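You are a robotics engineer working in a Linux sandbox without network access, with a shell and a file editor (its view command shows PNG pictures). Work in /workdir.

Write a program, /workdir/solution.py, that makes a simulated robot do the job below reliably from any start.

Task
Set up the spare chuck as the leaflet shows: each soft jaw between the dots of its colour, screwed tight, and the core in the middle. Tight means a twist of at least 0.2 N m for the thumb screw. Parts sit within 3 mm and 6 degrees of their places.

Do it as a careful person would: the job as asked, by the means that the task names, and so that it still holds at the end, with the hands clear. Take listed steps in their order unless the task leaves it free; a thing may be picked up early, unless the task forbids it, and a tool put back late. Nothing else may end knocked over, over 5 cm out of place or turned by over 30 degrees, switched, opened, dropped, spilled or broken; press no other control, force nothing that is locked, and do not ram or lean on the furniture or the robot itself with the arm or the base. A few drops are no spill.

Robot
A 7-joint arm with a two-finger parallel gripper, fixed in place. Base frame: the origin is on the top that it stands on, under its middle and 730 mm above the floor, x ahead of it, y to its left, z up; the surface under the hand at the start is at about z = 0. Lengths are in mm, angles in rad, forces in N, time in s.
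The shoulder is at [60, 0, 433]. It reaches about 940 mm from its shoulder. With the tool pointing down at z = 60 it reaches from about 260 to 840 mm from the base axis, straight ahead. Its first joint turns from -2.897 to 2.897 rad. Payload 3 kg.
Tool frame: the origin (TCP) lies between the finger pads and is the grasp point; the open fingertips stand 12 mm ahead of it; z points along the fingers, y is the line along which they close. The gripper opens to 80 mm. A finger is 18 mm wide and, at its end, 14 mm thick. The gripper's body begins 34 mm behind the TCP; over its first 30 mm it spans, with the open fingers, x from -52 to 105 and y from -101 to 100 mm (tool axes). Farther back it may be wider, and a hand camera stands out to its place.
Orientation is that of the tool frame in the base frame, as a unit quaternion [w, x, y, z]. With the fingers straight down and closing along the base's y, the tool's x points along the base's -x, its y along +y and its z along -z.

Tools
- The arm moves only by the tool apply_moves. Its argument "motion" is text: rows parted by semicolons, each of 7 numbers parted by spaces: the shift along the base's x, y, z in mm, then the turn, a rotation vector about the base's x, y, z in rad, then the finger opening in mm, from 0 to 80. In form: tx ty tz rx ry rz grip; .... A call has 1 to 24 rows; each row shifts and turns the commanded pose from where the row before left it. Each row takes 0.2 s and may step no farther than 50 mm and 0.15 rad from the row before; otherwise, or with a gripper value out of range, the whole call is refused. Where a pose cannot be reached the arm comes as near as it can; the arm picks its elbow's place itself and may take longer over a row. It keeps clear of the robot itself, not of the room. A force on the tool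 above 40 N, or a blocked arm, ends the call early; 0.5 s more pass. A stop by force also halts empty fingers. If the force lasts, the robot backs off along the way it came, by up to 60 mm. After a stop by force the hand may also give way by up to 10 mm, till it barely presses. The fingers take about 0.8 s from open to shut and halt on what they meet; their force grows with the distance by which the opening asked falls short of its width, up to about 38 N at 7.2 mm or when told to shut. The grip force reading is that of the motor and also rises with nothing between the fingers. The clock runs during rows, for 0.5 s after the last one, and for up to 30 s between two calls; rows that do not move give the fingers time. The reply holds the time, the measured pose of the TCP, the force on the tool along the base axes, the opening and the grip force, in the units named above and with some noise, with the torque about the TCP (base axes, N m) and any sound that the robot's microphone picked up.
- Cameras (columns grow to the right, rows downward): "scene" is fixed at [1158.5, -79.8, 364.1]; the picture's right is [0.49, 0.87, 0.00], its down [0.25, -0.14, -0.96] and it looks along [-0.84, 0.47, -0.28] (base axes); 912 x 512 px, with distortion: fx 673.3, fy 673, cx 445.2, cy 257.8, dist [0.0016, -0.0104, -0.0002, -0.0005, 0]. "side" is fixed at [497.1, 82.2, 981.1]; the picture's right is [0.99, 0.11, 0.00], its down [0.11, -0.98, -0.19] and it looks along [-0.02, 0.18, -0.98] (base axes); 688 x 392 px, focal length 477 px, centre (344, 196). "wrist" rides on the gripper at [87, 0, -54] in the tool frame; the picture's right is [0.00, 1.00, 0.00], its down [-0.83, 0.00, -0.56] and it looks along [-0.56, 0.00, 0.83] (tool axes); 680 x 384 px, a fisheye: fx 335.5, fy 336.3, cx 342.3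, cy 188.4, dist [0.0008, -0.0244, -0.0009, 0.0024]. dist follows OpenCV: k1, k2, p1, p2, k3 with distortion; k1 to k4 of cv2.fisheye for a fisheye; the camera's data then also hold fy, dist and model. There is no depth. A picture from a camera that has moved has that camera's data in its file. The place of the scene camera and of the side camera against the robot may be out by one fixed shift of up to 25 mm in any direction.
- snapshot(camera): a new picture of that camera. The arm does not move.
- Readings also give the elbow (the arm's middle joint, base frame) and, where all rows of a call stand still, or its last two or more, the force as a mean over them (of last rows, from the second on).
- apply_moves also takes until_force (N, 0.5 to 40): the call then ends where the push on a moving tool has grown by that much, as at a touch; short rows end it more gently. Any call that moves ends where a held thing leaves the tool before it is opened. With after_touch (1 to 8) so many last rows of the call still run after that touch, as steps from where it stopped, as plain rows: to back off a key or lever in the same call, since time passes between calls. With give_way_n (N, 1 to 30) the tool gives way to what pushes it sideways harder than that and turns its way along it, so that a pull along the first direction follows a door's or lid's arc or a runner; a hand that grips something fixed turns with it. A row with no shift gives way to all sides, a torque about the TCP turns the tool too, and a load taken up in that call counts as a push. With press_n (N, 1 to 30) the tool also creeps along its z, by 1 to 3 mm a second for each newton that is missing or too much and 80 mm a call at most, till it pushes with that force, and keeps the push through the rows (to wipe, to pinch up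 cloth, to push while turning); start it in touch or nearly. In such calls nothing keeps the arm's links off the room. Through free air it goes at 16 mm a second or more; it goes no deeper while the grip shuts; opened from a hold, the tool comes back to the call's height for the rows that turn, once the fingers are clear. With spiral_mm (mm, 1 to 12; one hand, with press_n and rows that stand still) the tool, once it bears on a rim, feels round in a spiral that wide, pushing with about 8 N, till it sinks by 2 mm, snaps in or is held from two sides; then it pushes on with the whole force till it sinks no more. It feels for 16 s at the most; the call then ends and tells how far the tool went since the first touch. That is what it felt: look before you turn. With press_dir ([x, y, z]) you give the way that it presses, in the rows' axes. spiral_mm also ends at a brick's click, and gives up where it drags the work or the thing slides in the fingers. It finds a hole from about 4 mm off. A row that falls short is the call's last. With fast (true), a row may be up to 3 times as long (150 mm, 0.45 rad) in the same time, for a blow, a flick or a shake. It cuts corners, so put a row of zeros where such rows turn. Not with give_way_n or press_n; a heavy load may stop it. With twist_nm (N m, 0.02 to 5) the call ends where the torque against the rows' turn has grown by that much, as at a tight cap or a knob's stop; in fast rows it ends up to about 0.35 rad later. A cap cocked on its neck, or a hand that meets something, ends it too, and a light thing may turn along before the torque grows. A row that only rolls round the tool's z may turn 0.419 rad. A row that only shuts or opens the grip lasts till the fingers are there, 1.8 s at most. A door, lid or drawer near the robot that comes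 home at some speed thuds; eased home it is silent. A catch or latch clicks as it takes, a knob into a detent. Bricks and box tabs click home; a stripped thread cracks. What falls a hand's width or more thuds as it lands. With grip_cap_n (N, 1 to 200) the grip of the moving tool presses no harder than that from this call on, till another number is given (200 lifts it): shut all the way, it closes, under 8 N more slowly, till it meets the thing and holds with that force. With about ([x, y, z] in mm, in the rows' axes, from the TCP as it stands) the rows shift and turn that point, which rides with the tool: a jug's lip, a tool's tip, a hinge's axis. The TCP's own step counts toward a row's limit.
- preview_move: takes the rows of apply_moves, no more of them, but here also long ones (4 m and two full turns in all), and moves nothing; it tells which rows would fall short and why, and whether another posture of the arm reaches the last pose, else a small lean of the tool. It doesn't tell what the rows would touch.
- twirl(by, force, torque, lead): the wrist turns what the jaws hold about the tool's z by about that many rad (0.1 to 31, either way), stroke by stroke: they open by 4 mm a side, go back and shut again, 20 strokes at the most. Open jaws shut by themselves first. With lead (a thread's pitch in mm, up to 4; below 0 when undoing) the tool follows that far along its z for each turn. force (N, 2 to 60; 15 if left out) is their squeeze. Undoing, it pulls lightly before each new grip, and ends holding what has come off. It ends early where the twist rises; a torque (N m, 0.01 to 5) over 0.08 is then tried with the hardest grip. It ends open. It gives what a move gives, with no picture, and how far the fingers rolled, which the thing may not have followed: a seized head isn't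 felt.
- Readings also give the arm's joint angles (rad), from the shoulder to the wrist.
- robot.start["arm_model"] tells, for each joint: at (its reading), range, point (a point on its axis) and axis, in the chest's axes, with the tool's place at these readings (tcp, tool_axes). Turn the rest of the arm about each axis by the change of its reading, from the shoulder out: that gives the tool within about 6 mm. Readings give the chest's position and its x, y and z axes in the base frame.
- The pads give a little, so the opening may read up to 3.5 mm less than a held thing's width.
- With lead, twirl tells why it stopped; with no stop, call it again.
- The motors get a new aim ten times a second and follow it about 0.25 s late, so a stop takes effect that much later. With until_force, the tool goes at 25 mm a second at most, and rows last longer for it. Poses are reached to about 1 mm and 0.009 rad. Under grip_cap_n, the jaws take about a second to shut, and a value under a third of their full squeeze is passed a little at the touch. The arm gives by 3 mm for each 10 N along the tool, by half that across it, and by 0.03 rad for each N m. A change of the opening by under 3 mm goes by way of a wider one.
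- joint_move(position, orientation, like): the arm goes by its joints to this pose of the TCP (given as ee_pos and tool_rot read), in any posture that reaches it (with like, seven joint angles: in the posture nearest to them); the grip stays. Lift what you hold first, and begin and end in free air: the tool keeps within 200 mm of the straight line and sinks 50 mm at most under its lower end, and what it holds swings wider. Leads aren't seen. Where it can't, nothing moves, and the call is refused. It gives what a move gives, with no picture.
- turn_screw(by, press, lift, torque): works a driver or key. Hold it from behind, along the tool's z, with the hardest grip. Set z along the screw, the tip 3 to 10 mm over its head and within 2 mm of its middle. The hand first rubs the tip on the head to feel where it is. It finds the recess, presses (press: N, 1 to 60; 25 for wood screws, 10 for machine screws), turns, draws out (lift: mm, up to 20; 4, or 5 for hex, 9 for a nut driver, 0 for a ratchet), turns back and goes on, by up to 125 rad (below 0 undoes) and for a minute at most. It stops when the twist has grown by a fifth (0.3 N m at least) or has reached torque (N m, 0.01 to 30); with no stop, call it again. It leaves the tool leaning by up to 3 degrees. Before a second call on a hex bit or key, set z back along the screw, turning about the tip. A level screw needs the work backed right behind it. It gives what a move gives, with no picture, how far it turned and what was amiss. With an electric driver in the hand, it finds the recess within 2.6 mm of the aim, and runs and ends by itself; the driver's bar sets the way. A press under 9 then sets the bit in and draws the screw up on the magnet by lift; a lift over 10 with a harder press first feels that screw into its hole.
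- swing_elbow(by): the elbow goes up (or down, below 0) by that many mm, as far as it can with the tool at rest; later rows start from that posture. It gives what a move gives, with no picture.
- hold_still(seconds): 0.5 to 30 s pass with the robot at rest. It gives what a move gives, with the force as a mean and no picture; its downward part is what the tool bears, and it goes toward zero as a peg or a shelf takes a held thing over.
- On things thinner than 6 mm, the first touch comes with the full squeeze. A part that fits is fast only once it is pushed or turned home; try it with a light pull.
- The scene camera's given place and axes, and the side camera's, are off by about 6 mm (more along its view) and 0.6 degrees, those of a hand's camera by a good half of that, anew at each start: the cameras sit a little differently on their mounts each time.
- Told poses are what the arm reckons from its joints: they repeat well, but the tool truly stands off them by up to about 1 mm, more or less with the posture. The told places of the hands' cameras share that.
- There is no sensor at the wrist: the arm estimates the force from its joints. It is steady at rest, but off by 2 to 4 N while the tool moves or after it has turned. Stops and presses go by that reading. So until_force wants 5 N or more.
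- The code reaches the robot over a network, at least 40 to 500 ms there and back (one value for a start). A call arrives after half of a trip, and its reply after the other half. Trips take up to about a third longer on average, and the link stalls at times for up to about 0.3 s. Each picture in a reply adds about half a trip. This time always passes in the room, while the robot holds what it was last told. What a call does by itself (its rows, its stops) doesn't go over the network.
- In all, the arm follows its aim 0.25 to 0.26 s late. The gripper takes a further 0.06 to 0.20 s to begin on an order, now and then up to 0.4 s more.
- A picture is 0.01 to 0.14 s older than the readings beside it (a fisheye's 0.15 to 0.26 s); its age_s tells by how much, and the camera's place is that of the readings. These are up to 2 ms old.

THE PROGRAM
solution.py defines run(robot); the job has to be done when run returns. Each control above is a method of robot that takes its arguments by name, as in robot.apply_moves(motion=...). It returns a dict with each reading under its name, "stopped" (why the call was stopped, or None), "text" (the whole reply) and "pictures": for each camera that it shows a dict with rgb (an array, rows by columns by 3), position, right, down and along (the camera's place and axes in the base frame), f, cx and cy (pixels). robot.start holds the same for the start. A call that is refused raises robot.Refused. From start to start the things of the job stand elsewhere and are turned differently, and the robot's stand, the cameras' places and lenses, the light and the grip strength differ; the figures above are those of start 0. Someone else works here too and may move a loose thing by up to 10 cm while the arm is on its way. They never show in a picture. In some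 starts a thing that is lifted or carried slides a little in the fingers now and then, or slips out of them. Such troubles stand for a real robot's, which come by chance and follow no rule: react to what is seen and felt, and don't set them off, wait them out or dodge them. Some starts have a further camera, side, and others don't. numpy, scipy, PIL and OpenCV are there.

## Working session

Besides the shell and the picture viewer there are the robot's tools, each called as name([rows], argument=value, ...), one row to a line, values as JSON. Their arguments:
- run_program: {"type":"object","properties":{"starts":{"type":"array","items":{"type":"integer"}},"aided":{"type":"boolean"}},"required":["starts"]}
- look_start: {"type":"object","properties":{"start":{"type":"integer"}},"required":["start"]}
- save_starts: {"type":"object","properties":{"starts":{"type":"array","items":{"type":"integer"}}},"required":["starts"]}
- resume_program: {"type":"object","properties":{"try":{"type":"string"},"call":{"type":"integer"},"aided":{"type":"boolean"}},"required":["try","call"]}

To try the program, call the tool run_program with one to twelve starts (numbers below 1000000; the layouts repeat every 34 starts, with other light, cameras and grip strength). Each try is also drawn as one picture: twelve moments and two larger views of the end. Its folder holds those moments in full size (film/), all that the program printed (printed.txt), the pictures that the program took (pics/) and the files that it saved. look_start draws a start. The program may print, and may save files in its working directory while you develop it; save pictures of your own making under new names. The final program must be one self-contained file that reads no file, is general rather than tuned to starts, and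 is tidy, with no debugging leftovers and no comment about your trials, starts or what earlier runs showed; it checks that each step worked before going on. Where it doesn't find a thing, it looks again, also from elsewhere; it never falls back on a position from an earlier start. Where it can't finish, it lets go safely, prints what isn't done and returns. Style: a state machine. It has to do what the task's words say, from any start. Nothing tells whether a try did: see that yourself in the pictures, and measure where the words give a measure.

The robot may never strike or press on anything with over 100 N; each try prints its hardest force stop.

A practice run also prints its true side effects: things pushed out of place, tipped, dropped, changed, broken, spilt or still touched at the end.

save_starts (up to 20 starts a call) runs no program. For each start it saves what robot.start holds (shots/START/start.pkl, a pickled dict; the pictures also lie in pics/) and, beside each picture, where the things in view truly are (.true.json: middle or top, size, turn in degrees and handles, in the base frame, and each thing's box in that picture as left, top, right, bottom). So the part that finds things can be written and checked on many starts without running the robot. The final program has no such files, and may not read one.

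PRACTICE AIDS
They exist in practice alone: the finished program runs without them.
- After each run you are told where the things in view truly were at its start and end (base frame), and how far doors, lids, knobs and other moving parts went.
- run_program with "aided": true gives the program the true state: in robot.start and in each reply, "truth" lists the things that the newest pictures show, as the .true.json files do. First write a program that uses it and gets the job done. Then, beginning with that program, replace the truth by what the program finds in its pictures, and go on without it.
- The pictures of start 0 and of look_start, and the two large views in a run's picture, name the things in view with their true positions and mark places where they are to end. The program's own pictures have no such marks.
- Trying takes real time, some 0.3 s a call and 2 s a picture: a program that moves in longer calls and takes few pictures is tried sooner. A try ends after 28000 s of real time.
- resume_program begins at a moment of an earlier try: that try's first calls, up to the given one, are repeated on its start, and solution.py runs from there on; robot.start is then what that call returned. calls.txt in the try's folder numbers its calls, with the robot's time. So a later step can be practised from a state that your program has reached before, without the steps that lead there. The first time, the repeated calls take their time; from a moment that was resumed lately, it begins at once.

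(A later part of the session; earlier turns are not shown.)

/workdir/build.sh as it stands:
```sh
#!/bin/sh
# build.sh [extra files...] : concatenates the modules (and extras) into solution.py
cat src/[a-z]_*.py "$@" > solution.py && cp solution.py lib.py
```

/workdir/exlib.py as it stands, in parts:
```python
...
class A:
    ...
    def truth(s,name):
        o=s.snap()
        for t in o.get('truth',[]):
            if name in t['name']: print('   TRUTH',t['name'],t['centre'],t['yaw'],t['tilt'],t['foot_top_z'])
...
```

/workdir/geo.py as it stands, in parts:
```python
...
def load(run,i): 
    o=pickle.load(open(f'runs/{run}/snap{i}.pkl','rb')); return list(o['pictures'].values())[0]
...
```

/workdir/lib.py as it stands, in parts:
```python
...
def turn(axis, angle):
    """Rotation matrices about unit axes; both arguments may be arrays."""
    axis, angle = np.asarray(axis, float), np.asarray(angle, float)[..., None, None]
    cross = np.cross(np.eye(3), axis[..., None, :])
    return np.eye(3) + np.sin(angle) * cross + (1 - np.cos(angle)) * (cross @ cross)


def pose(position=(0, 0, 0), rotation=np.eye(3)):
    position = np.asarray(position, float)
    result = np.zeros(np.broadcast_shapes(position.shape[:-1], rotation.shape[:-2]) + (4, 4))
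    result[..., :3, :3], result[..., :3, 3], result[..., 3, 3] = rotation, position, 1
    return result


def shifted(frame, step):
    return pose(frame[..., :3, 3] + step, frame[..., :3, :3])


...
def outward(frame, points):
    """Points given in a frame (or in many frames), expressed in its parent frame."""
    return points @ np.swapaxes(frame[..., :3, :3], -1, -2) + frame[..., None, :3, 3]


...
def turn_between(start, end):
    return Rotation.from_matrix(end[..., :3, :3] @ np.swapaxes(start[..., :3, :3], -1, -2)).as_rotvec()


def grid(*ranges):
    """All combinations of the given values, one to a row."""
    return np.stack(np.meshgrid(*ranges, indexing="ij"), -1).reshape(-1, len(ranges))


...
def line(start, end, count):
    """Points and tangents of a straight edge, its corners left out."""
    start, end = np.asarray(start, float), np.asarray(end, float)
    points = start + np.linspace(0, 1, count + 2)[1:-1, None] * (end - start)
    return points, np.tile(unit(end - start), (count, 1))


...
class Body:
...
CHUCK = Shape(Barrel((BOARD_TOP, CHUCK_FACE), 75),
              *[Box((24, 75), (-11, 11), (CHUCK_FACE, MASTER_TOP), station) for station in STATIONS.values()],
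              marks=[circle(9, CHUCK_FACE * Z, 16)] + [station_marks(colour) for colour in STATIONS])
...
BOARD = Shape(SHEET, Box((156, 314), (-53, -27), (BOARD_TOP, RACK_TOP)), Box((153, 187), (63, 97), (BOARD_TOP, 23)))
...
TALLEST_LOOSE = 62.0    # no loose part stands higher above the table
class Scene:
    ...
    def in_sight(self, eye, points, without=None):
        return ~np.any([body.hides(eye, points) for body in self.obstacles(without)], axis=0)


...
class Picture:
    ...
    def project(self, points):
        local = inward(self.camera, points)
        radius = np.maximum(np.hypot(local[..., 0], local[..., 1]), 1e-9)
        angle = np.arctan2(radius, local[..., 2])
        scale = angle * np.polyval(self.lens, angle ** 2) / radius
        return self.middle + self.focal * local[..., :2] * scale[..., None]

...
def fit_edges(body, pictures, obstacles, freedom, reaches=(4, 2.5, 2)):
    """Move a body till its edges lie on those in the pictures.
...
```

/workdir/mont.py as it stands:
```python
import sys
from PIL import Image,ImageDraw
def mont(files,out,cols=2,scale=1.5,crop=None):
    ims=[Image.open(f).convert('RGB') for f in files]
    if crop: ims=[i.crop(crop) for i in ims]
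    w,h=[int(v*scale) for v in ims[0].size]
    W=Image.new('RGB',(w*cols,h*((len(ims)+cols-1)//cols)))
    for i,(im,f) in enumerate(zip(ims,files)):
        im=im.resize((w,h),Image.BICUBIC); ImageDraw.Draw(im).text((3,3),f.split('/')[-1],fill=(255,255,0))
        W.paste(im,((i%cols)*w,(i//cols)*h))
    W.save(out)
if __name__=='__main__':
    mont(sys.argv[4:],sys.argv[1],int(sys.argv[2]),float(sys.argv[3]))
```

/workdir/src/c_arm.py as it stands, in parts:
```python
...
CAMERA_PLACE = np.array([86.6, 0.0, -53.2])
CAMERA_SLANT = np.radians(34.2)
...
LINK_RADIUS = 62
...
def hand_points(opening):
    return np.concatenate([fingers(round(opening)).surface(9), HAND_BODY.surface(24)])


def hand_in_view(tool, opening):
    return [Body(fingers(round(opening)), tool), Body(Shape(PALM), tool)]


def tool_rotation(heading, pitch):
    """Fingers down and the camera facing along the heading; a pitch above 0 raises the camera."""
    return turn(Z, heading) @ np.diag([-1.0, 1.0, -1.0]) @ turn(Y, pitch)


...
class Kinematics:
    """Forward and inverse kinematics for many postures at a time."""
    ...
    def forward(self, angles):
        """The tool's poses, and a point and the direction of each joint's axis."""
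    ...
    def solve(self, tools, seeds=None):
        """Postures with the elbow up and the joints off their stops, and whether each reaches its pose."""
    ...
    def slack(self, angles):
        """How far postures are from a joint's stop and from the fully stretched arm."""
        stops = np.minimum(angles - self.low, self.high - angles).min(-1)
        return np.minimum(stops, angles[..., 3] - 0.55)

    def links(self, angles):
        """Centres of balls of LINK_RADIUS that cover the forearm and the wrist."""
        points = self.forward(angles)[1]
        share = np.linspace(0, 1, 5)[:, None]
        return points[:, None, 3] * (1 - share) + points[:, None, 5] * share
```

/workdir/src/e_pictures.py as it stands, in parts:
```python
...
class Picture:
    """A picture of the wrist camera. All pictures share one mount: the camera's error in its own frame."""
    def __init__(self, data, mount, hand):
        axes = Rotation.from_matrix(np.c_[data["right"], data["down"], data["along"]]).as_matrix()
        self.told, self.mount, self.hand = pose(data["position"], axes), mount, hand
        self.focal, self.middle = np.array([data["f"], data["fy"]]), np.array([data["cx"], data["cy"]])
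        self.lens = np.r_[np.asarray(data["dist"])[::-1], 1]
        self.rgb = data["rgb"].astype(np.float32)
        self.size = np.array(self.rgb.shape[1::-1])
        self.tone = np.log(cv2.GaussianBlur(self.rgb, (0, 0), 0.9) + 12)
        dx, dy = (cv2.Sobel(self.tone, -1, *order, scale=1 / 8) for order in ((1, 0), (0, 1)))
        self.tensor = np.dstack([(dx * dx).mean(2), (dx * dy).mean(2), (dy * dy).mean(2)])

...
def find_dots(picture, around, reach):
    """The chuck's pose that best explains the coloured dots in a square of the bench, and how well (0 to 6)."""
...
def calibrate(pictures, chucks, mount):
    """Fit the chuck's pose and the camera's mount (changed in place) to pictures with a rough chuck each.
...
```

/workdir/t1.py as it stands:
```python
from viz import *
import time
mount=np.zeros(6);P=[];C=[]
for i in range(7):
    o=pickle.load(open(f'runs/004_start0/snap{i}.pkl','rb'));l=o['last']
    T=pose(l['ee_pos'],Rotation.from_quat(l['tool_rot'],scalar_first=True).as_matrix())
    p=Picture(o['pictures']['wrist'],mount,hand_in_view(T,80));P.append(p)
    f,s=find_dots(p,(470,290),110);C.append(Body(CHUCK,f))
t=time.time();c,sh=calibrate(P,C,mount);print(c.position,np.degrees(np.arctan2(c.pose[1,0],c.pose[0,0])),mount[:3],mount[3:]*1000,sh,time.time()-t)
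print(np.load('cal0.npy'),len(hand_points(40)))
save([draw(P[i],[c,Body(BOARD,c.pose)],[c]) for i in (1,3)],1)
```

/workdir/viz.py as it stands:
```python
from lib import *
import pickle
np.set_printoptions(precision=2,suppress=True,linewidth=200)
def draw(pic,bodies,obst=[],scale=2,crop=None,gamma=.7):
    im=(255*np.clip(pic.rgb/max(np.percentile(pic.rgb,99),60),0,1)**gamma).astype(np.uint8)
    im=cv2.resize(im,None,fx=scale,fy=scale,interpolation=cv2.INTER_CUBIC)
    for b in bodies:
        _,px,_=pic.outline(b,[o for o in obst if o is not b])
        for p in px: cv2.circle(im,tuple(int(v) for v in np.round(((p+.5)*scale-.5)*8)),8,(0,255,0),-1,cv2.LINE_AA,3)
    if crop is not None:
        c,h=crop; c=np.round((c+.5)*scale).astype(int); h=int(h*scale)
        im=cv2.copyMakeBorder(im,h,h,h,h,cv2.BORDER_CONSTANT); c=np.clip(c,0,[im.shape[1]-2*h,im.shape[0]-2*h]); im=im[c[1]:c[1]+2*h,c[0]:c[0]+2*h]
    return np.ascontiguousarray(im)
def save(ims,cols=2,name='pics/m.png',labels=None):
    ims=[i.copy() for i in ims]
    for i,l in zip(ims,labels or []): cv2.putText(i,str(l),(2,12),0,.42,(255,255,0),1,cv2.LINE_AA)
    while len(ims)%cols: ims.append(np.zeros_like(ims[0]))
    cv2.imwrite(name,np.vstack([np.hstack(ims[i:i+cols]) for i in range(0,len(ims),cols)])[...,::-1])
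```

View /workdir/pics/m.png

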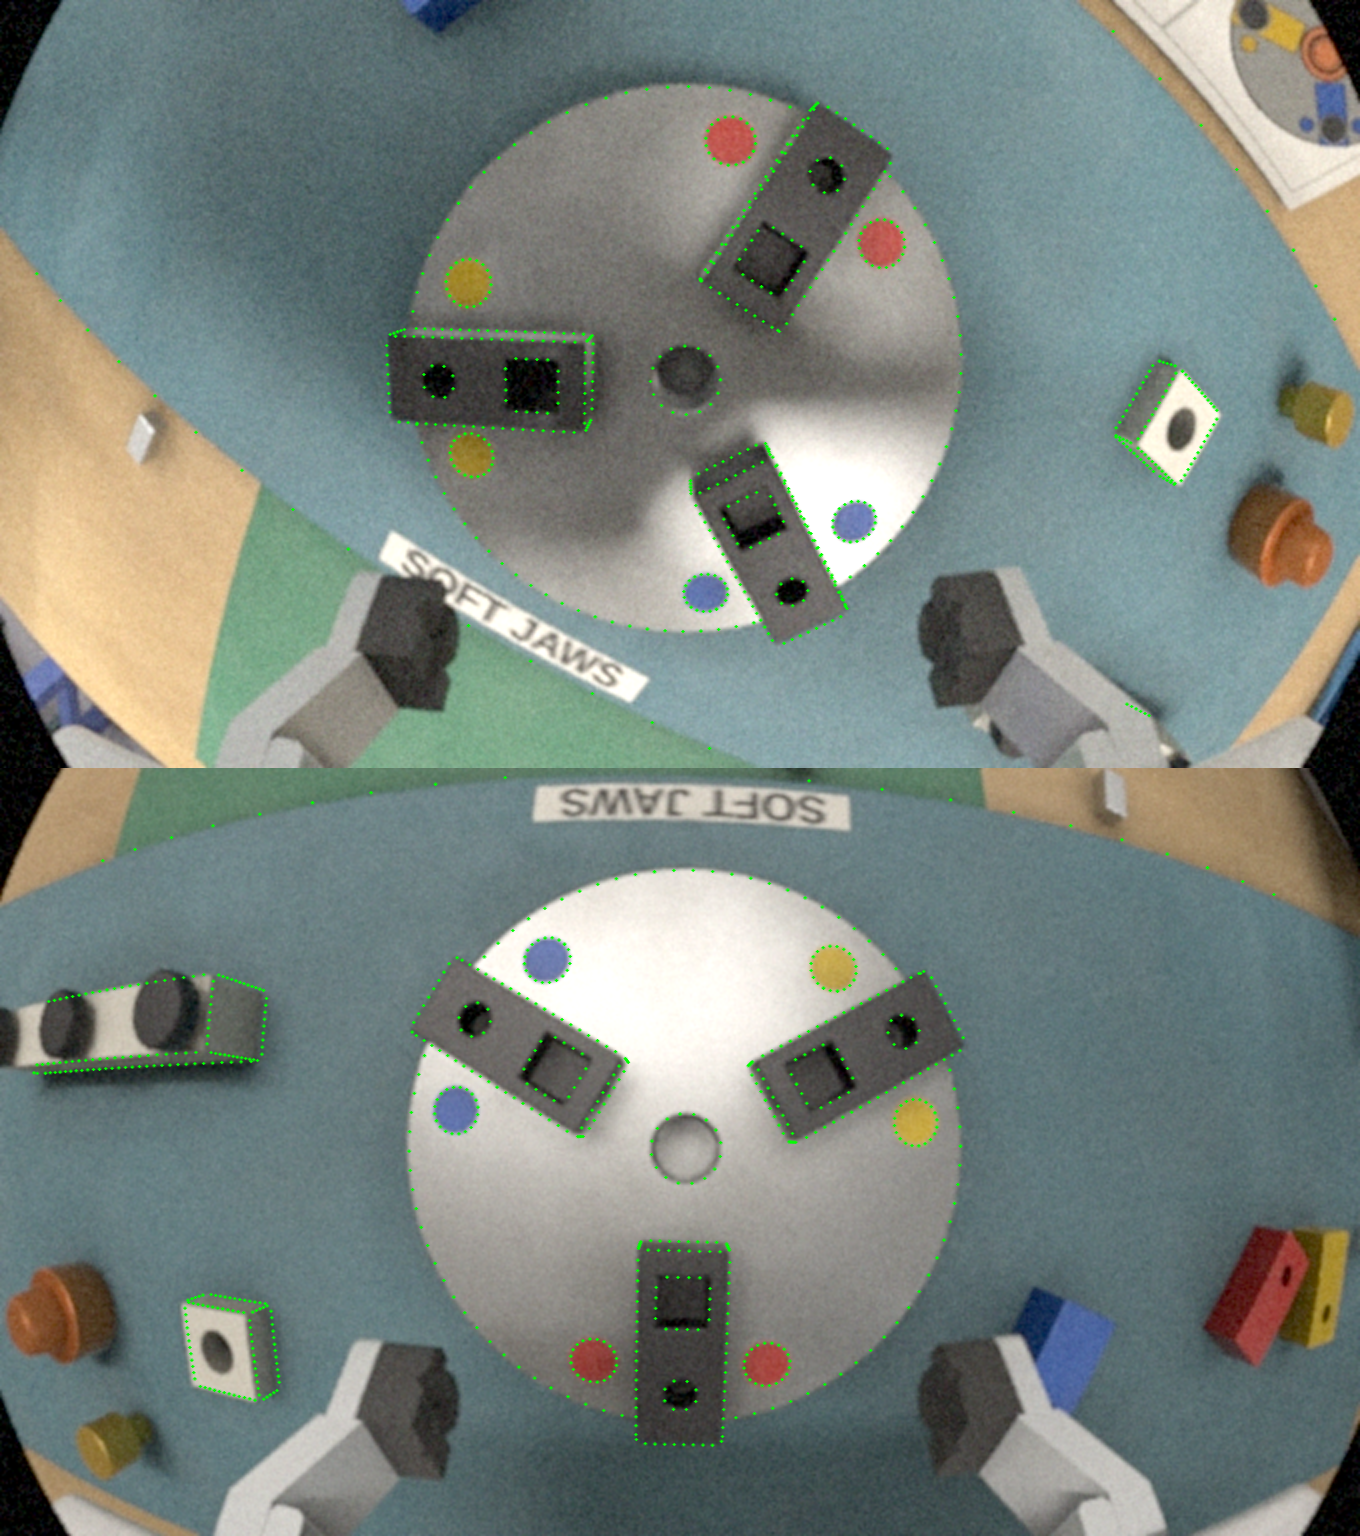

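```bash
cd /workdir && df -h . | tail -1 && du -sh runs && cat runs/004_start0/pics/003_wrist.json && head -5 runs/004_start0/calls.txt | cut -c1-200 && cat > src/g_motion.py <<'E'
# ---------------------------------------------------------------------------------------------
# Moving
# ---------------------------------------------------------------------------------------------

class Setback(Exception):
    """A step did not go as planned; the job takes stock and tries again."""


class Arm:
    """The robot's controls and its last readings."""

    def __init__(self, robot):
        self.robot, self.kinematics = robot, Kinematics(robot.start)
        self.opening = 80.0     # the opening asked for; 0 while gripping
        self.note(robot.start)

    def note(self, reply):
        self.tool = pose(reply["ee_pos"], Rotation.from_quat(np.roll(reply["tool_rot"], -1)).as_matrix())
        self.angles, self.width = np.array(reply["joint angles"]), reply["width"]
        self.force, self.torque = np.array(reply["force"]), np.array(reply["torque"])
        self.stopped = reply["stopped"]
        return reply

    def call(self, control, **arguments):
        try:
            return self.note(getattr(self.robot, control)(**arguments))
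        except self.robot.Refused as refusal:
            raise Setback(f"{control} was refused: {refusal}") from refusal

    @property
    def position(self):
        return self.tool[:3, 3]

    def rows(self, step, count, **options):
        row = " ".join(f"{value:.5f}" for value in (*step, self.opening))
        return self.call("apply_moves", motion=";".join([row] * count), **options)

    def slide(self, goal, pace=40.0, **options):
        """Go straight to a pose near by, pace mm to a row."""
        step = np.r_[goal[:3, 3] - self.position, turn_between(self.tool, goal)]
        count = int(max(np.linalg.norm(step[:3]) / pace, np.linalg.norm(step[3:]) / 0.12)) + 1
        return self.rows(step / min(count, 24), min(count, 24), **options)

    def settle(self, goal):
        """Go to a pose near by and take out what the arm falls short by."""
        for _ in range(3):
            self.slide(goal, pace=20)
            if self.stopped or np.linalg.norm(goal[:3, 3] - self.position) < 0.6:
                return

    def set_opening(self, opening, **options):
        self.opening = float(np.clip(opening, 0, 80))
        return self.rows(np.zeros(6), 1, **options)

    def swing(self, angles):
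        """Go to a posture by the joints, in legs that keep near the straight line."""
        tools = self.kinematics.forward(np.linspace(self.angles, angles, 5))[0]
        places = tools[:, :3, 3]
        bulge = np.linalg.norm(places - np.linspace(places[0], places[-1], 5), axis=1).max()
        if bulge > 150 or min(places[0, 2], places[-1, 2]) - places[:, 2].min() > 35:
            self.swing((self.angles + angles) / 2)
        orientation = np.roll(Rotation.from_matrix(tools[-1, :3, :3]).as_quat(), 1)
        self.call("joint_move", position=places[-1].tolist(), orientation=orientation.tolist(), like=angles.tolist())
        if self.stopped:
            raise Setback(f"a move was stopped: {self.stopped}")


class Planner:
    """Chooses postures and routes that keep clear of the scene."""

    def __init__(self, arm, scene):
        self.arm, self.scene, self.kinematics = arm, scene, arm.kinematics

    def clearance(self, tools, angles, points, without=None):
        """Room around the arm's links and around points that ride with the tool."""
        return np.minimum(self.scene.clearance(outward(tools, points), without),
                          self.scene.clearance(self.kinematics.links(angles), without, LINK_RADIUS))

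    def effort(self, start, goal):
        return np.abs(goal - start).max(-1)

    def route(self, goal, points):
        """Postures that lead to a goal, as low as the things on the bench allow."""
        ends = np.array([self.arm.angles, goal])
        tools = self.kinematics.forward(ends)[0]
        routes = [[]]
        for height in (160, 210, 280, 380):
            rise = np.maximum(height - tools[:, 2, 3], 0)
            raised, reached = self.kinematics.solve(shifted(tools, np.outer(rise, Z)), ends)
            if reached.all():
                routes += [list(raised[rise > 0])]
        upright = np.array([[azimuth, -0.1, 0, 2.2, 0, 0.9, roll] for azimuth, roll in ends[:, [0, 6]]])
        routes += [route[:1] + list(upright) + route[1:] for route in routes if len(route) != 1]
        for route in routes:
            if self.is_clear([ends[0]] + route + [goal], points):
                return route + [goal]
        raise Setback("no clear route")

    def is_clear(self, postures, points):
        """Whether a route has room; next to its ends it may have as little as they have."""
        angles = np.concatenate([np.linspace(start, end, int(self.effort(start, end) / 0.05) + 2)
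                                 for start, end in zip(postures, postures[1:])])
        tools = self.kinematics.forward(angles)[0]
        rooms = self.clearance(tools, angles, points), outward(tools, points)[..., 2].min(1) - TALLEST_LOOSE
        way = np.r_[0, np.cumsum(np.linalg.norm(np.diff(tools[:, :3, 3], axis=0), axis=1))]
        return all(np.all(room >= np.minimum(np.minimum(room[0] + 0.15 * way, room[-1] + 0.15 * (way[-1] - way)), 22) - 2)
                   for room in rooms)

    def viewpoints(self, target, distance, points, slant=0.0, heading=None, avoid=(), without=None):
        """Postures from which the camera faces a target, the best first.

        Slant is the view's angle from straight down. Places near the eyes to avoid come last.
        """
        headings, slants = grid(np.arange(24) * np.pi / 12, np.radians([0, 12, 23, 34, 45, 56])).T
        rotations = tool_rotation(headings, CAMERA_SLANT - slants)
        eyes = target - distance * rotations @ (-np.sin(CAMERA_SLANT), 0, np.cos(CAMERA_SLANT))
        tools = pose(eyes - rotations @ CAMERA_PLACE, rotations)
        angles, usable = self.kinematics.solve(tools)
        usable &= (self.kinematics.slack(angles) > 0.15) & self.scene.in_sight(target, eyes, without)
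        cost = 0.3 * self.effort(self.arm.angles, angles) + 2 * np.abs(slants - slant)
        if heading is not None:
            cost += 1 - np.cos(headings - heading)
        for eye in avoid:
            cost += 4 * np.exp(-(np.linalg.norm(eyes - eye, axis=1) / (0.5 * distance)) ** 2)
        for index in np.flatnonzero(usable)[np.argsort(cost[usable])]:
            if self.clearance(tools[[index]], angles[[index]], points)[0] > 20:
                yield angles[index]


E
python3 - <<'E'
s=open('src/e_pictures.py').read()
s=s.replace("""        self.tone = np.log(cv2.GaussianBlur(self.rgb, (0, 0), 0.9) + 12)
        dx, dy = (cv2.Sobel(self.tone, -1, *order, scale=1 / 8) for order in ((1, 0), (0, 1)))
""","""        smooth, level = (cv2.GaussianBlur(self.rgb, (0, 0), blur) + 12 for blur in (0.9, 5))
        self.tone = np.log(smooth)
        dx, dy = (cv2.Sobel(smooth, -1, *order, scale=1 / 8) / level for order in ((1, 0), (0, 1)))
""")
open('src/e_pictures.py','w').write(s)
E
cat > collect.py <<'E'
import pickle
def run(robot):
    arm=Arm(robot); scene=Scene(); plan=Planner(arm,scene); mount=np.zeros(6); meta=[]; f=open('log.txt','w'); truth={}
    np.set_printoptions(precision=2,suppress=True,linewidth=200)
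    def log(*a): print(*a,file=f,flush=True)
    def snap(tag):
        o=robot.snapshot(camera='wrist'); d=o['pictures']['wrist']
        meta.append(dict(tag=tag,tool=arm.tool,width=arm.width,truth=o.get('truth'),cam={k:v for k,v in d.items() if k!='rgb'}))
        pickle.dump(meta,open('meta.pkl','wb'))
        for t in o.get('truth',[]):
            if 'centre' in t: truth[(t['name'],round(t['centre'][0]),round(t['centre'][1]))]=t
        return Picture(d,mount,hand_in_view(arm.tool,arm.width))
    def go(q):
        r=plan.route(q,hand_points(arm.width))
        for w in r:
            q0=arm.angles; arm.swing(w); log('swing',len(r),q0,w,'diff',arm.angles-w,arm.position-plan.kinematics.forward(w[None])[0][0,:3,3])
    def look(target,distance,tag,**k):
        for q in plan.viewpoints(target,distance,hand_points(arm.width),**k):
            try: go(q); return snap(tag)
            except Setback as e: log('setback',e)
        log('no view',target)
    for az in (.3,-.7,1.2):
        t=pose(turn(Z,az)@(370,0,450)+(60,0,0),tool_rotation(az,.3)); q,ok=arm.kinematics.solve(t[None]); go(q[0]); p=snap('search')
        fr,s=find_dots(p,turn(Z,az)@(450,0,0),600); log('search',fr[:2,3],s); print('search',s)
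        if s>4: break
    scene.chuck=Body(CHUCK,fr); scene.board=Body(BOARD,fr); P=[];C=[]
    az=np.arctan2(fr[1,3],fr[0,3]-60)
    for dh,sl,d in ((0,.2,280),(-1.4,.6,190),(0,.6,170),(1.4,0,180),(2.6,.5,200)):
        p=look(scene.chuck.position+63*Z,d,'cal',slant=sl,heading=az+dh)
        fr,s=find_dots(p,scene.chuck.position,130); log('dots',fr[:2,3],s); P.append(p);C.append(Body(CHUCK,fr)); scene.chuck=C[-1]; scene.board=Body(BOARD,fr)
    scene.chuck,sh=calibrate(P,C,mount); scene.board=Body(BOARD,scene.chuck.pose); print(scene.chuck.position,mount[:3],mount[3:]*1000,sh)
    todo=list(outward(scene.board.pose,grid((-330,-110,110,330),(-90,110),[20])))
    while todo:
        t=todo.pop(int(np.argmin([np.linalg.norm(t-arm.position) for t in todo]))); look(t,290,'survey')
    arm.set_opening(44)
    todo=[t for k,t in truth.items() if not any(n in k[0] for n in('chuck','cloth'))]; print(len(todo))
    while todo:
        t=todo.pop(int(np.argmin([np.linalg.norm(t['centre']-arm.position) for t in todo])))
        look(np.array([*t['centre'][:2],max(t['foot_top_z'][1],9)+0.]),150,('close',t),slant=.2 if t['tilt']>30 else .6)
E
./build.sh collect.py; python3 t1.py
```

```text
/dev/vda        252G  1.7G   80G   3% /
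121M	runs
{"position": [469.0, 290.3, 219.3], "right": [0.0002, 1.0, 0.0027], "down": [1.0, -0.0002, 0.0085], "along": [0.0085, 0.0026, -1.0], "f": 335.5, "cx": 342.3, "cy": 188.4, "fy": 336.3, "dist": [0.0008, -0.0244, -0.0009, 0.0024], "model": "fisheye", "age_s": 0.252}1 2.5 s apply_moves
2 3.6 s hold_still
3 3.7 s snapshot
4 5.2 s apply_moves
5 6.0 s apply_moves
[469.82 290.17  -0.51] -0.3384414132218186 [-1.16 -3.05 -0.52] [-7.85  7.2   9.04] 0.8387523129791171 0.44922757148742676
[ -1.3   -3.3   -0.88  -0.01   0.01   0.01 469.83 290.17  48.29  -0.    57.37  23.3 ] 520
```

run_program(starts=[0,15], aided=true)

```text
start 0: the program ran to its end; ended at 61 s after 57 calls; force stops 0; side effects: none; picture: runs/010_start0/film.png
truly, at the start (base frame, mm): depth stop middle [714.0, 424.0, 28.0], turned 119.0 degrees; tenon block middle [434.0, 145.0, 11.0], turned -151.0 degrees; red soft jaw middle [222.0, 347.0, 20.0], turned -126.0 degrees; tenon block middle [105.0, 332.0, 19.0], turned -16.0 degrees; yellow soft jaw middle [170.0, 348.0, 20.0], turned 90.0 degrees; tenon block middle [294.0, 138.0, 6.0], turned -10.0 degrees; blue soft jaw middle [343.0, 366.0, 20.0], turned 67.0 degrees; round mould core middle [740.0, 370.0, 35.0], turned 0.0 degrees; thumb screw middle [640.0, 250.0, 33.0], turned 0.0 degrees; thumb screw middle [705.0, 250.0, 33.0], turned 0.0 degrees; thumb screw middle [770.0, 250.0, 33.0], turned 0.0 degrees; spare chuck middle [470.0, 290.0, 35.0], turned 0.0 degrees; chuck kit board middle [470.0, 320.0, 21.0], turned 0.0 degrees
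truly, at the end (base frame, mm): depth stop middle [714.0, 424.0, 28.0], turned 119.0 degrees; tenon block middle [434.0, 145.0, 11.0], turned -151.0 degrees; red soft jaw middle [222.0, 347.0, 20.0], turned -126.0 degrees; tenon block middle [105.0, 332.0, 19.0], turned -16.0 degrees; yellow soft jaw middle [170.0, 348.0, 20.0], turned 90.0 degrees; tenon block middle [294.0, 138.0, 6.0], turned -10.0 degrees; blue soft jaw middle [343.0, 366.0, 20.0], turned 67.0 degrees; round mould core middle [740.0, 370.0, 35.0], turned 0.0 degrees; thumb screw middle [640.0, 250.0, 33.0], turned 0.0 degrees; thumb screw middle [705.0, 250.0, 33.0], turned 0.0 degrees; thumb screw middle [770.0, 250.0, 33.0], turned 0.0 degrees; spare chuck middle [470.0, 290.0, 35.0], turned 0.0 degrees; chuck kit board middle [470.0, 320.0, 21.0], turned 0.0 degrees; chuck leaflet middle [455.0, 592.0, 133.0], turned 0.0 degrees
search 5.8074656
[470.01 290.18  -1.8 ] [ 0.04 -1.43  0.55] [ 0.86  1.16 20.13] 0.6965174129353234
11

start 15: the program ran to its end; ended at 63 s after 55 calls; force stops 0; side effects: none; picture: runs/010_start15/film.png
truly, at the start (base frame, mm): depth stop middle [590.0, 412.0, 28.0], turned -44.0 degrees; tenon block middle [74.0, 222.0, 19.0], turned 41.0 degrees; red soft jaw middle [233.0, 361.0, 20.0], turned 128.0 degrees; tenon block middle [320.0, 137.0, 6.0], turned -91.0 degrees; yellow soft jaw middle [75.0, 339.0, 20.0], turned 47.0 degrees; tenon block middle [413.0, 440.0, 19.0], turned 97.0 degrees; blue soft jaw middle [300.0, 348.0, 20.0], turned 90.0 degrees; round mould core middle [740.0, 370.0, 35.0], turned 0.0 degrees; thumb screw middle [640.0, 250.0, 33.0], turned 0.0 degrees; thumb screw middle [705.0, 250.0, 33.0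], turned 0.0 degrees; thumb screw middle [770.0, 250.0, 33.0], turned 0.0 degrees; spare chuck middle [470.0, 290.0, 35.0], turned 0.0 degrees; chuck kit board middle [470.0, 320.0, 21.0], turned 0.0 degrees; chuck leaflet middle [490.0, 603.0, 133.0], turned 0.0 degrees
truly, at the end (base frame, mm): depth stop middle [590.0, 412.0, 28.0], turned -44.0 degrees; tenon block middle [74.0, 222.0, 19.0], turned 41.0 degrees; red soft jaw middle [233.0, 361.0, 20.0], turned 128.0 degrees; tenon block middle [320.0, 137.0, 6.0], turned -91.0 degrees; yellow soft jaw middle [75.0, 339.0, 20.0], turned 47.0 degrees; tenon block middle [413.0, 440.0, 19.0], turned 97.0 degrees; blue soft jaw middle [300.0, 348.0, 20.0], turned 90.0 degrees; round mould core middle [740.0, 370.0, 35.0], turned 0.0 degrees; thumb screw middle [640.0, 250.0, 33.0], turned 0.0 degrees; thumb screw middle [705.0, 250.0, 33.0], turned 0.0 degrees; thumb screw middle [770.0, 250.0, 33.0], turned 0.0 degrees; spare chuck middle [470.0, 290.0, 35.0], turned 0.0 degrees; chuck kit board middle [470.0, 320.0, 21.0], turned 0.0 degrees
search 5.862666
[470.26 290.29  -1.04] [-3.57 -3.5   2.86] [ -4.5    3.98 -16.34] 0.8142474147836078
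11
```

```bash
cd /workdir && cut -c1-220 runs/010_start15/log.txt | head -50; python3 mont.py pics/m.png 4 0.62 $(ls runs/010_start15/pics/*wrist.png | tail -n +2)
```

```text
swing 1 [ 0.89 -0.06  0.04  2.57  0.    0.63  0.93] [ 0.3  -0.37  0.    2.37 -0.    1.44 -0.  ] diff [-0.01 -0.    0.01  0.    0.   -0.   -0.  ] [ 0.03 -0.44 -0.1 ]
search [469.84 291.86] 5.862666
swing 1 [ 0.29 -0.37  0.01  2.37  0.    1.44 -0.01] [0.61 0.33 0.   2.07 0.03 1.13 0.06] diff [-0.02  0.    0.02 -0.   -0.01  0.01  0.  ] [-0.26  0.01 -0.2 ]
dots [470.9  292.74] 5.9070807
swing 1 [0.59 0.33 0.02 2.06 0.03 1.14 0.07] [0.65 0.36 0.   2.4  0.01 0.38 1.17] diff [ 0.    0.   -0.    0.    0.   -0.01 -0.  ] [ 0.17  0.54 -0.12]
dots [474.54 292.26] 5.851385
swing 1 [0.66 0.36 0.   2.4  0.01 0.38 1.17] [0.62 0.41 0.   2.38 0.   0.36 0.36] diff [-0.02 -0.    0.02  0.   -0.02  0.    0.01] [-0.19 -0.12 -0.03]
dots [471.6  293.14] 5.904673
swing 1 [ 0.6   0.41  0.02  2.38 -0.02  0.36  0.37] [ 0.86  0.58 -0.03  2.03 -0.59  0.97 -0.55] diff [-0.04  0.    0.03 -0.   -0.02  0.01  0.01] [ 0.3  -0.04 -0.12]
dots [466.66 292.02] 5.9232826
swing 1 [ 0.82  0.58  0.01  2.03 -0.61  0.98 -0.54] [ 0.64  0.33 -0.05  2.43 -0.5   0.28 -1.8 ] diff [-0.01  0.    0.01 -0.   -0.02  0.    0.02] [0.13 0.29 0.01]
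dots [467.3  287.54] 5.9411283
swing 1 [ 0.64  0.34 -0.04  2.43 -0.52  0.28 -1.79] [ 0.82 -0.07  0.    2.84 -1.24  0.62 -0.66] diff [-0.03  0.    0.02  0.   -0.   -0.01  0.01] [-0.17 -0.48 -0.08]
swing 1 [ 0.79 -0.07  0.03  2.85 -1.25  0.61 -0.65] [ 1.07  0.18 -0.02  2.5  -1.34  0.52 -0.86] diff [-0.04  0.    0.04 -0.    0.01  0.01 -0.01] [-0.27  0.59 -0.68]
swing 1 [ 1.03  0.19  0.02  2.5  -1.33  0.53 -0.87] [ 1.51 -0.02  0.    2.78 -1.53  0.49 -0.72] diff [-0.27 -0.    0.28  0.    0.   -0.    0.  ] [-0.58 -0.39  0.32]
swing 1 [ 1.24 -0.02  0.28  2.78 -1.53  0.49 -0.72] [ 1.04 -0.02 -0.    2.86  0.1   0.48 -2.98] diff [-0.01  0.    0.01  0.   -0.   -0.    0.  ] [-0.02  0.23  0.11]
swing 1 [ 1.03 -0.02  0.01  2.86  0.1   0.48 -2.98] [ 1.09  0.42 -0.49  2.57  0.55 -0.33 -3.03] diff [ 0.05  0.01 -0.07  0.02 -0.13  0.01  0.12] [ 0.24 -0.58  0.42]
swing 1 [ 1.14  0.43 -0.57  2.59  0.42 -0.32 -2.91] [ 0.9   0.5  -0.17  2.31  0.23 -0.25 -3.13] diff [ 0.05  0.   -0.09  0.01 -0.2   0.    0.19] [ 0.15 -0.5  -0.18]
swing 1 [ 0.95  0.5  -0.26  2.31  0.03 -0.25 -2.94] [ 0.49  0.88  0.01  1.54  0.03  0.13 -3.2 ] diff [-0.03 -0.    0.02  0.   -0.09  0.    0.07] [ 0.07 -0.65  0.22]
swing 1 [ 0.46  0.88  0.04  1.54 -0.06  0.13 -3.13] [ 0.28  0.7  -0.01  1.89 -0.01 -0.04 -3.12] diff [-0.02  0.    0.    0.   -0.08 -0.01  0.08] [-0.26  0.07 -0.38]
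swing 1 [ 0.26  0.7  -0.01  1.89 -0.09 -0.05 -3.05] [ 0.34  1.05 -0.    1.22 -0.    0.87 -3.06] diff [-0.02 -0.    0.03  0.01 -0.03 -0.01  0.02] [-0.15 -0.04 -0.15]
swing 1 [ 0.32  1.04  0.03  1.23 -0.04  0.86 -3.05] [ 0.37  0.86 -0.    1.6  -0.    0.69 -2.77] diff [ 0.01 -0.   -0.01  0.    0.   -0.    0.  ] [-0.07  0.1   0.35]
swing 1 [ 0.38  0.85 -0.01  1.6   0.    0.68 -2.77] [ 0.41  0.71 -0.    1.88 -0.    0.55 -2.73] diff [-0.01 -0.    0.01  0.   -0.01 -0.    0.01] [-0.07 -0.2   0.55]
swing 1 [ 0.4   0.71  0.01  1.88 -0.02  0.55 -2.72] [ 0.5   1.13  0.    1.05  0.    0.96 -3.17] diff [-0.04  0.01  0.07 -0.01 -0.07  0.01  0.03] [ 0.3  -0.43 -0.05]
swing 1 [ 0.46  1.14  0.07  1.04 -0.07  0.97 -3.14] [ 0.53  0.83  0.14  1.69 -0.17  0.63 -3.43] diff [-0.03  0.    0.03  0.   -0.03 -0.    0.02] [-0.13 -0.2   0.05]
swing 1 [ 0.5   0.83  0.17  1.69 -0.2   0.63 -3.41] [ 0.89  0.65  0.    2.12  0.    0.37 -3.3 ] diff [-0.05  0.    0.04  0.   -0.09 -0.    0.06] [-0.23 -0.4   0.05]
swing 1 [ 0.84  0.65  0.04  2.13 -0.08  0.36 -3.24] [ 0.73  0.46  0.14  2.57 -0.47  0.13 -3.39] diff [-0.02  0.    0.01 -0.   -0.07 -0.    0.06] [-0.5   0.03  0.45]
swing 1 [ 0.7   0.46  0.15  2.57 -0.55  0.13 -3.34] [ 0.85  0.44  0.14  2.63 -0.6   0.1  -3.4 ] diff [ 0.01 -0.   -0.01  0.   -0.01 -0.01  0.02] [-0.26 -0.35  0.05]
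swing 1 [ 0.86  0.44  0.13  2.63 -0.62  0.09 -3.38] [ 1.47  0.37 -0.06  2.82 -0.46 -0.06 -3.36] diff [-0.02  0.01 -0.01 -0.02 -0.17  0.01  0.14] [0.13 0.1  0.05]
swing 3 [ 1.45  0.38 -0.08  2.8  -0.64 -0.05 -3.22] [ 1.15  0.12  0.29  2.89 -0.27  0.13 -3.52] diff [-0.05  0.    0.03 -0.   -0.06  0.    0.04] [-0.28 -0.03 -0.4 ]
swing 3 [ 1.11  0.13  0.33  2.89 -0.33  0.13 -3.48] [ 1.62  0.15 -0.    2.74 -0.16  0.84 -0.07] diff [-0.1  -0.    0.1   0.   -0.02  0.    0.02] [0.1 0.3 0.6]
swing 3 [ 1.52  0.15  0.09  2.74 -0.18  0.84 -0.05] [ 1.62  0.42 -0.02  2.68 -0.2   0.64 -0.03] diff [-0.04  0.    0.03 -0.   -0.03  0.    0.03] [-0.4   0.1  -0.02]
swing 3 [ 1.58  0.42  0.02  2.68 -0.23  0.64 -0.  ] [ 1.62  0.15 -0.    2.74 -0.16  0.84 -0.07] diff [-0.07 -0.    0.07  0.01 -0.02 -0.    0.01] [ 0.19 -0.67 -0.1 ]
swing 3 [ 1.55  0.15  0.07  2.75 -0.18  0.83 -0.06] [ 0.64  0.11 -0.01  2.8  -0.62  0.55 -0.36] diff [ 0.02  0.   -0.02  0.    0.   -0.    0.  ] [ 0.1  -0.49 -0.2 ]
swing 3 [ 0.66  0.11 -0.03  2.8  -0.62  0.55 -0.36] [ 0.66  0.44 -0.07  2.68 -0.89  0.37 -0.1 ] diff [-0.01  0.    0.01 -0.   -0.    0.01  0.01] [0.5  0.41 0.16]
```

View /workdir/pics/m.png

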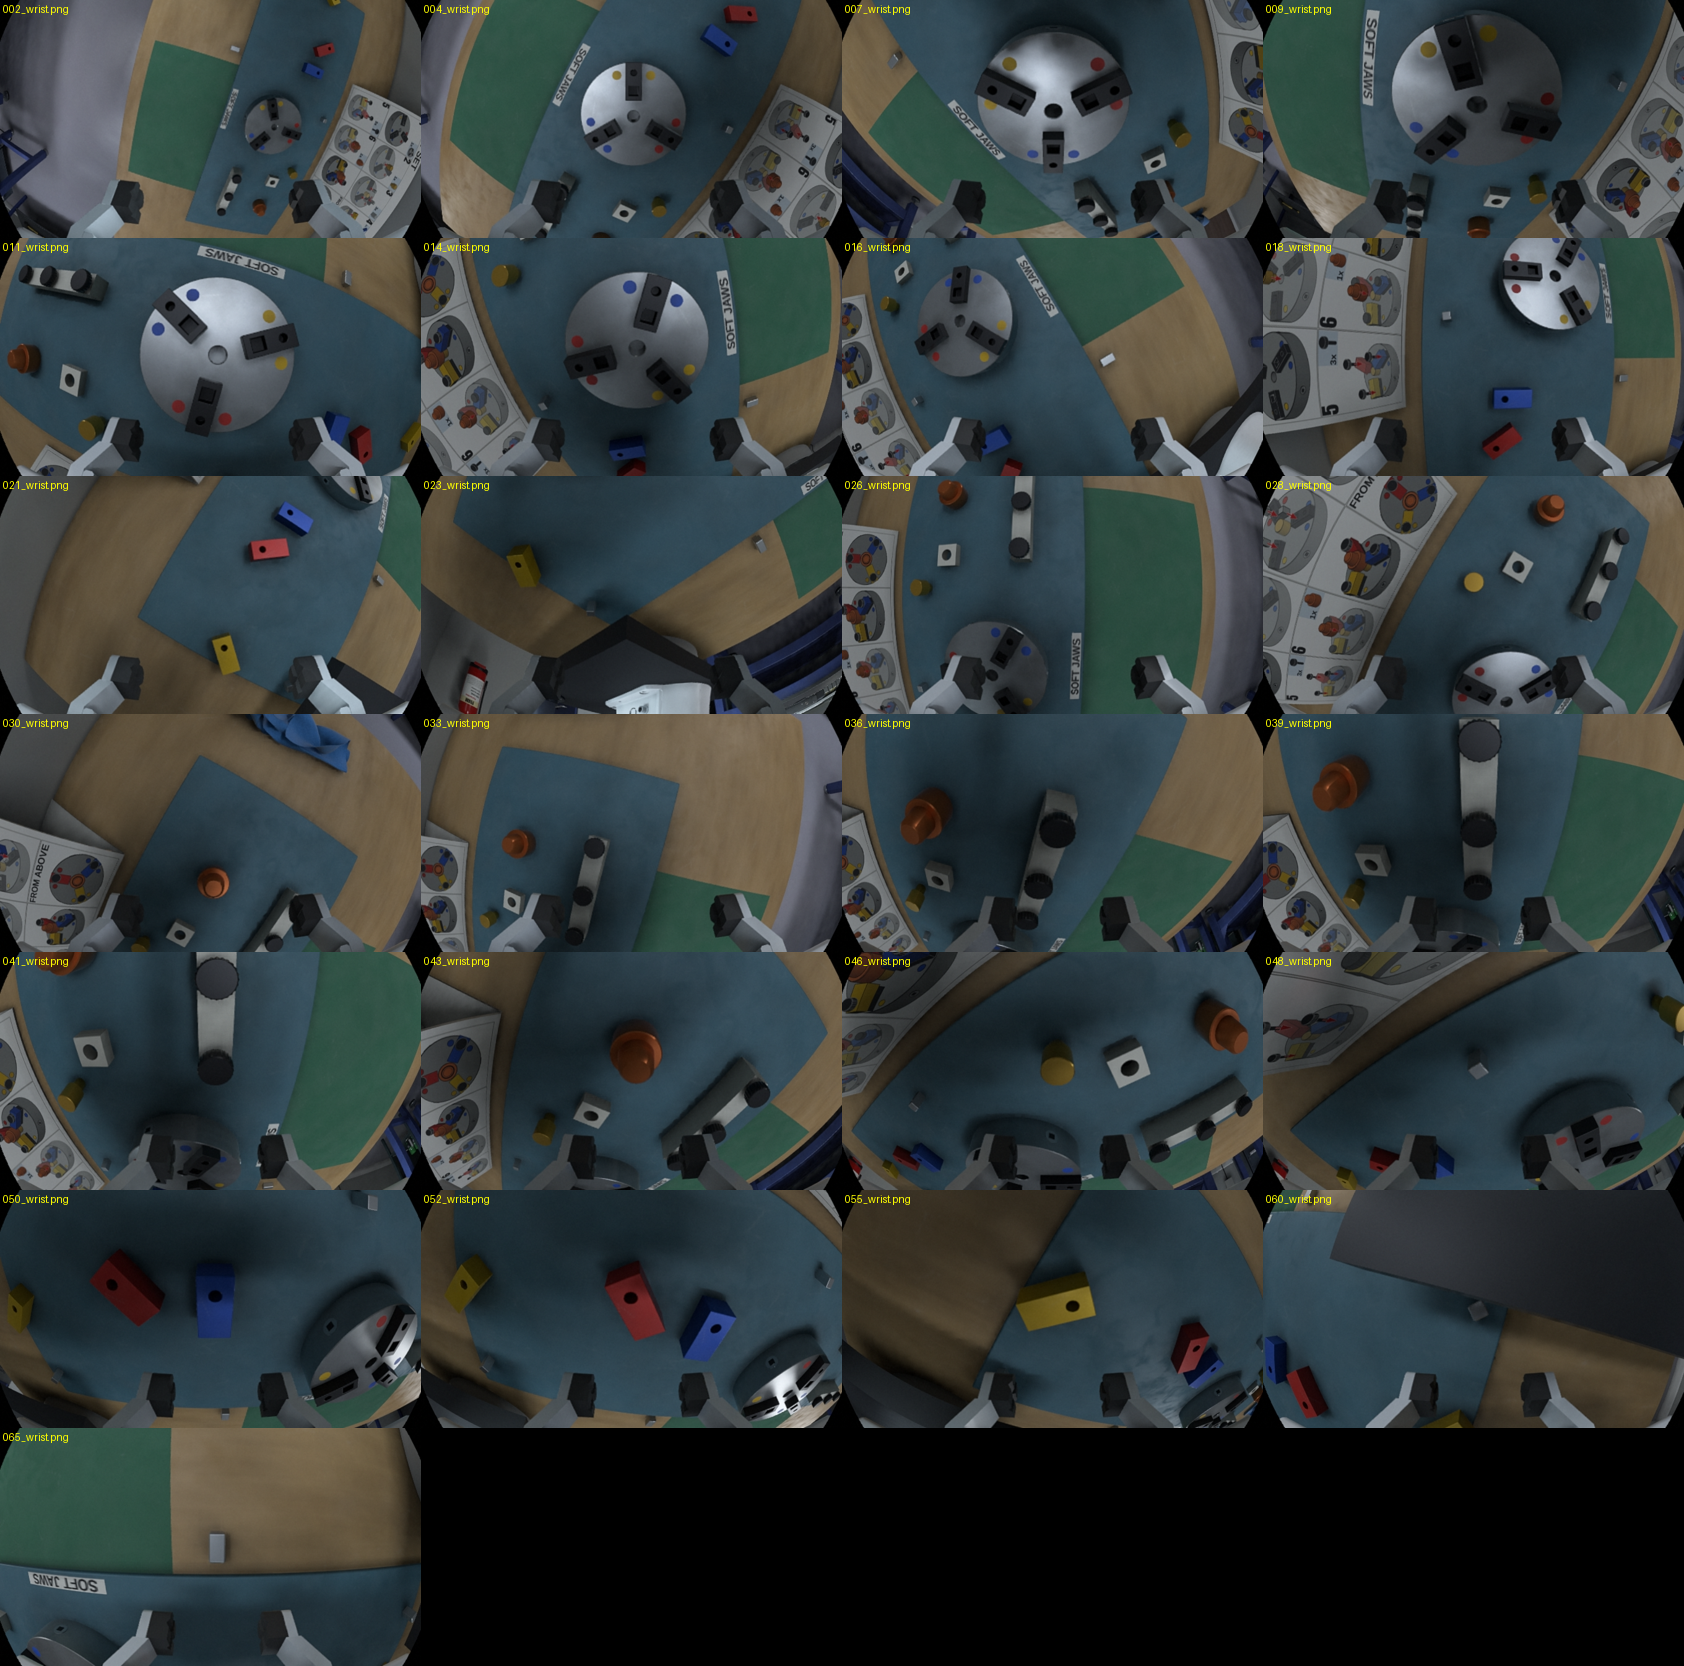

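```bash
cd /workdir && cat >> viz.py <<'E'
import glob
from PIL import Image
def dataset(run,mount):
    meta=pickle.load(open(f'{run}/meta.pkl','rb')); files=[f for f in sorted(glob.glob(f'{run}/pics/*_wrist.png'),key=lambda f:int(f.split('/')[-1].split('_')[0]))][1:]
    assert len(files)==len(meta),(len(files),len(meta))
    class L:
        def __len__(s): return len(meta)
        def __getitem__(s,i):
            m=meta[i]; p=Picture(dict(m['cam'],rgb=np.array(Image.open(files[i]).convert('RGB'))),mount,hand_in_view(m['tool'],m['width'])); p.meta=m; return p
    return meta,L()
def yaw(f): return np.degrees(np.arctan2(f[1,0],f[0,0]))
E
cat > t2.py <<'E'
from viz import *
import sys
for run in sys.argv[1:]:
    mount=np.zeros(6); meta,D=dataset(run,mount)
    ch=[t for m in meta for t in m['truth'] if t['name']=='spare chuck'][0]
    P=[D[i] for i,m in enumerate(meta) if m['tag']=='cal']
    C=[Body(CHUCK,find_dots(p,ch['centre'],130)[0]) for p in P]
    c,sh=calibrate(P,C,mount); print(c.position,yaw(c.pose),mount[:3],mount[3:]*1000,sh)
    for p in P:
        b=fit_edges(c,[p],[],np.diag([5,5,5,0,0,.05])[[0,1,2,5]]); print('  ',b.position-c.position,round(yaw(b.pose),2))
save([draw(p,[c],[],2,(p.project(c.position+50*Z),170)) for p in P[1:]],2)
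E
python3 t2.py runs/010_start15 runs/010_start0
```

```text
[470.26 290.29  -1.04] 0.718495816410199 [-3.57 -3.5   2.86] [ -4.5    3.98 -16.36] 0.8142474147836078
   [-0.06 -0.31  0.54] 0.77
   [0.07 0.5  0.05] 0.76
   [-0.13 -0.26  0.27] 0.67
   [ 0.02  0.   -0.22] 0.64
   [-0.21  0.01  0.11] 0.82
[470.01 290.18  -1.8 ] -1.0154808293350603 [ 0.04 -1.43  0.55] [ 0.86  1.16 20.11] 0.6965174129353234
   [-0.14  0.08  2.  ] -0.9
   [-0.45 -0.69 -0.62] -1.29
   [ 0.6   0.3  -0.64] -1.12
   [-0.05  0.02  0.24] -1.04
   [ 0.12 -0.1  -0.18] -0.97
```

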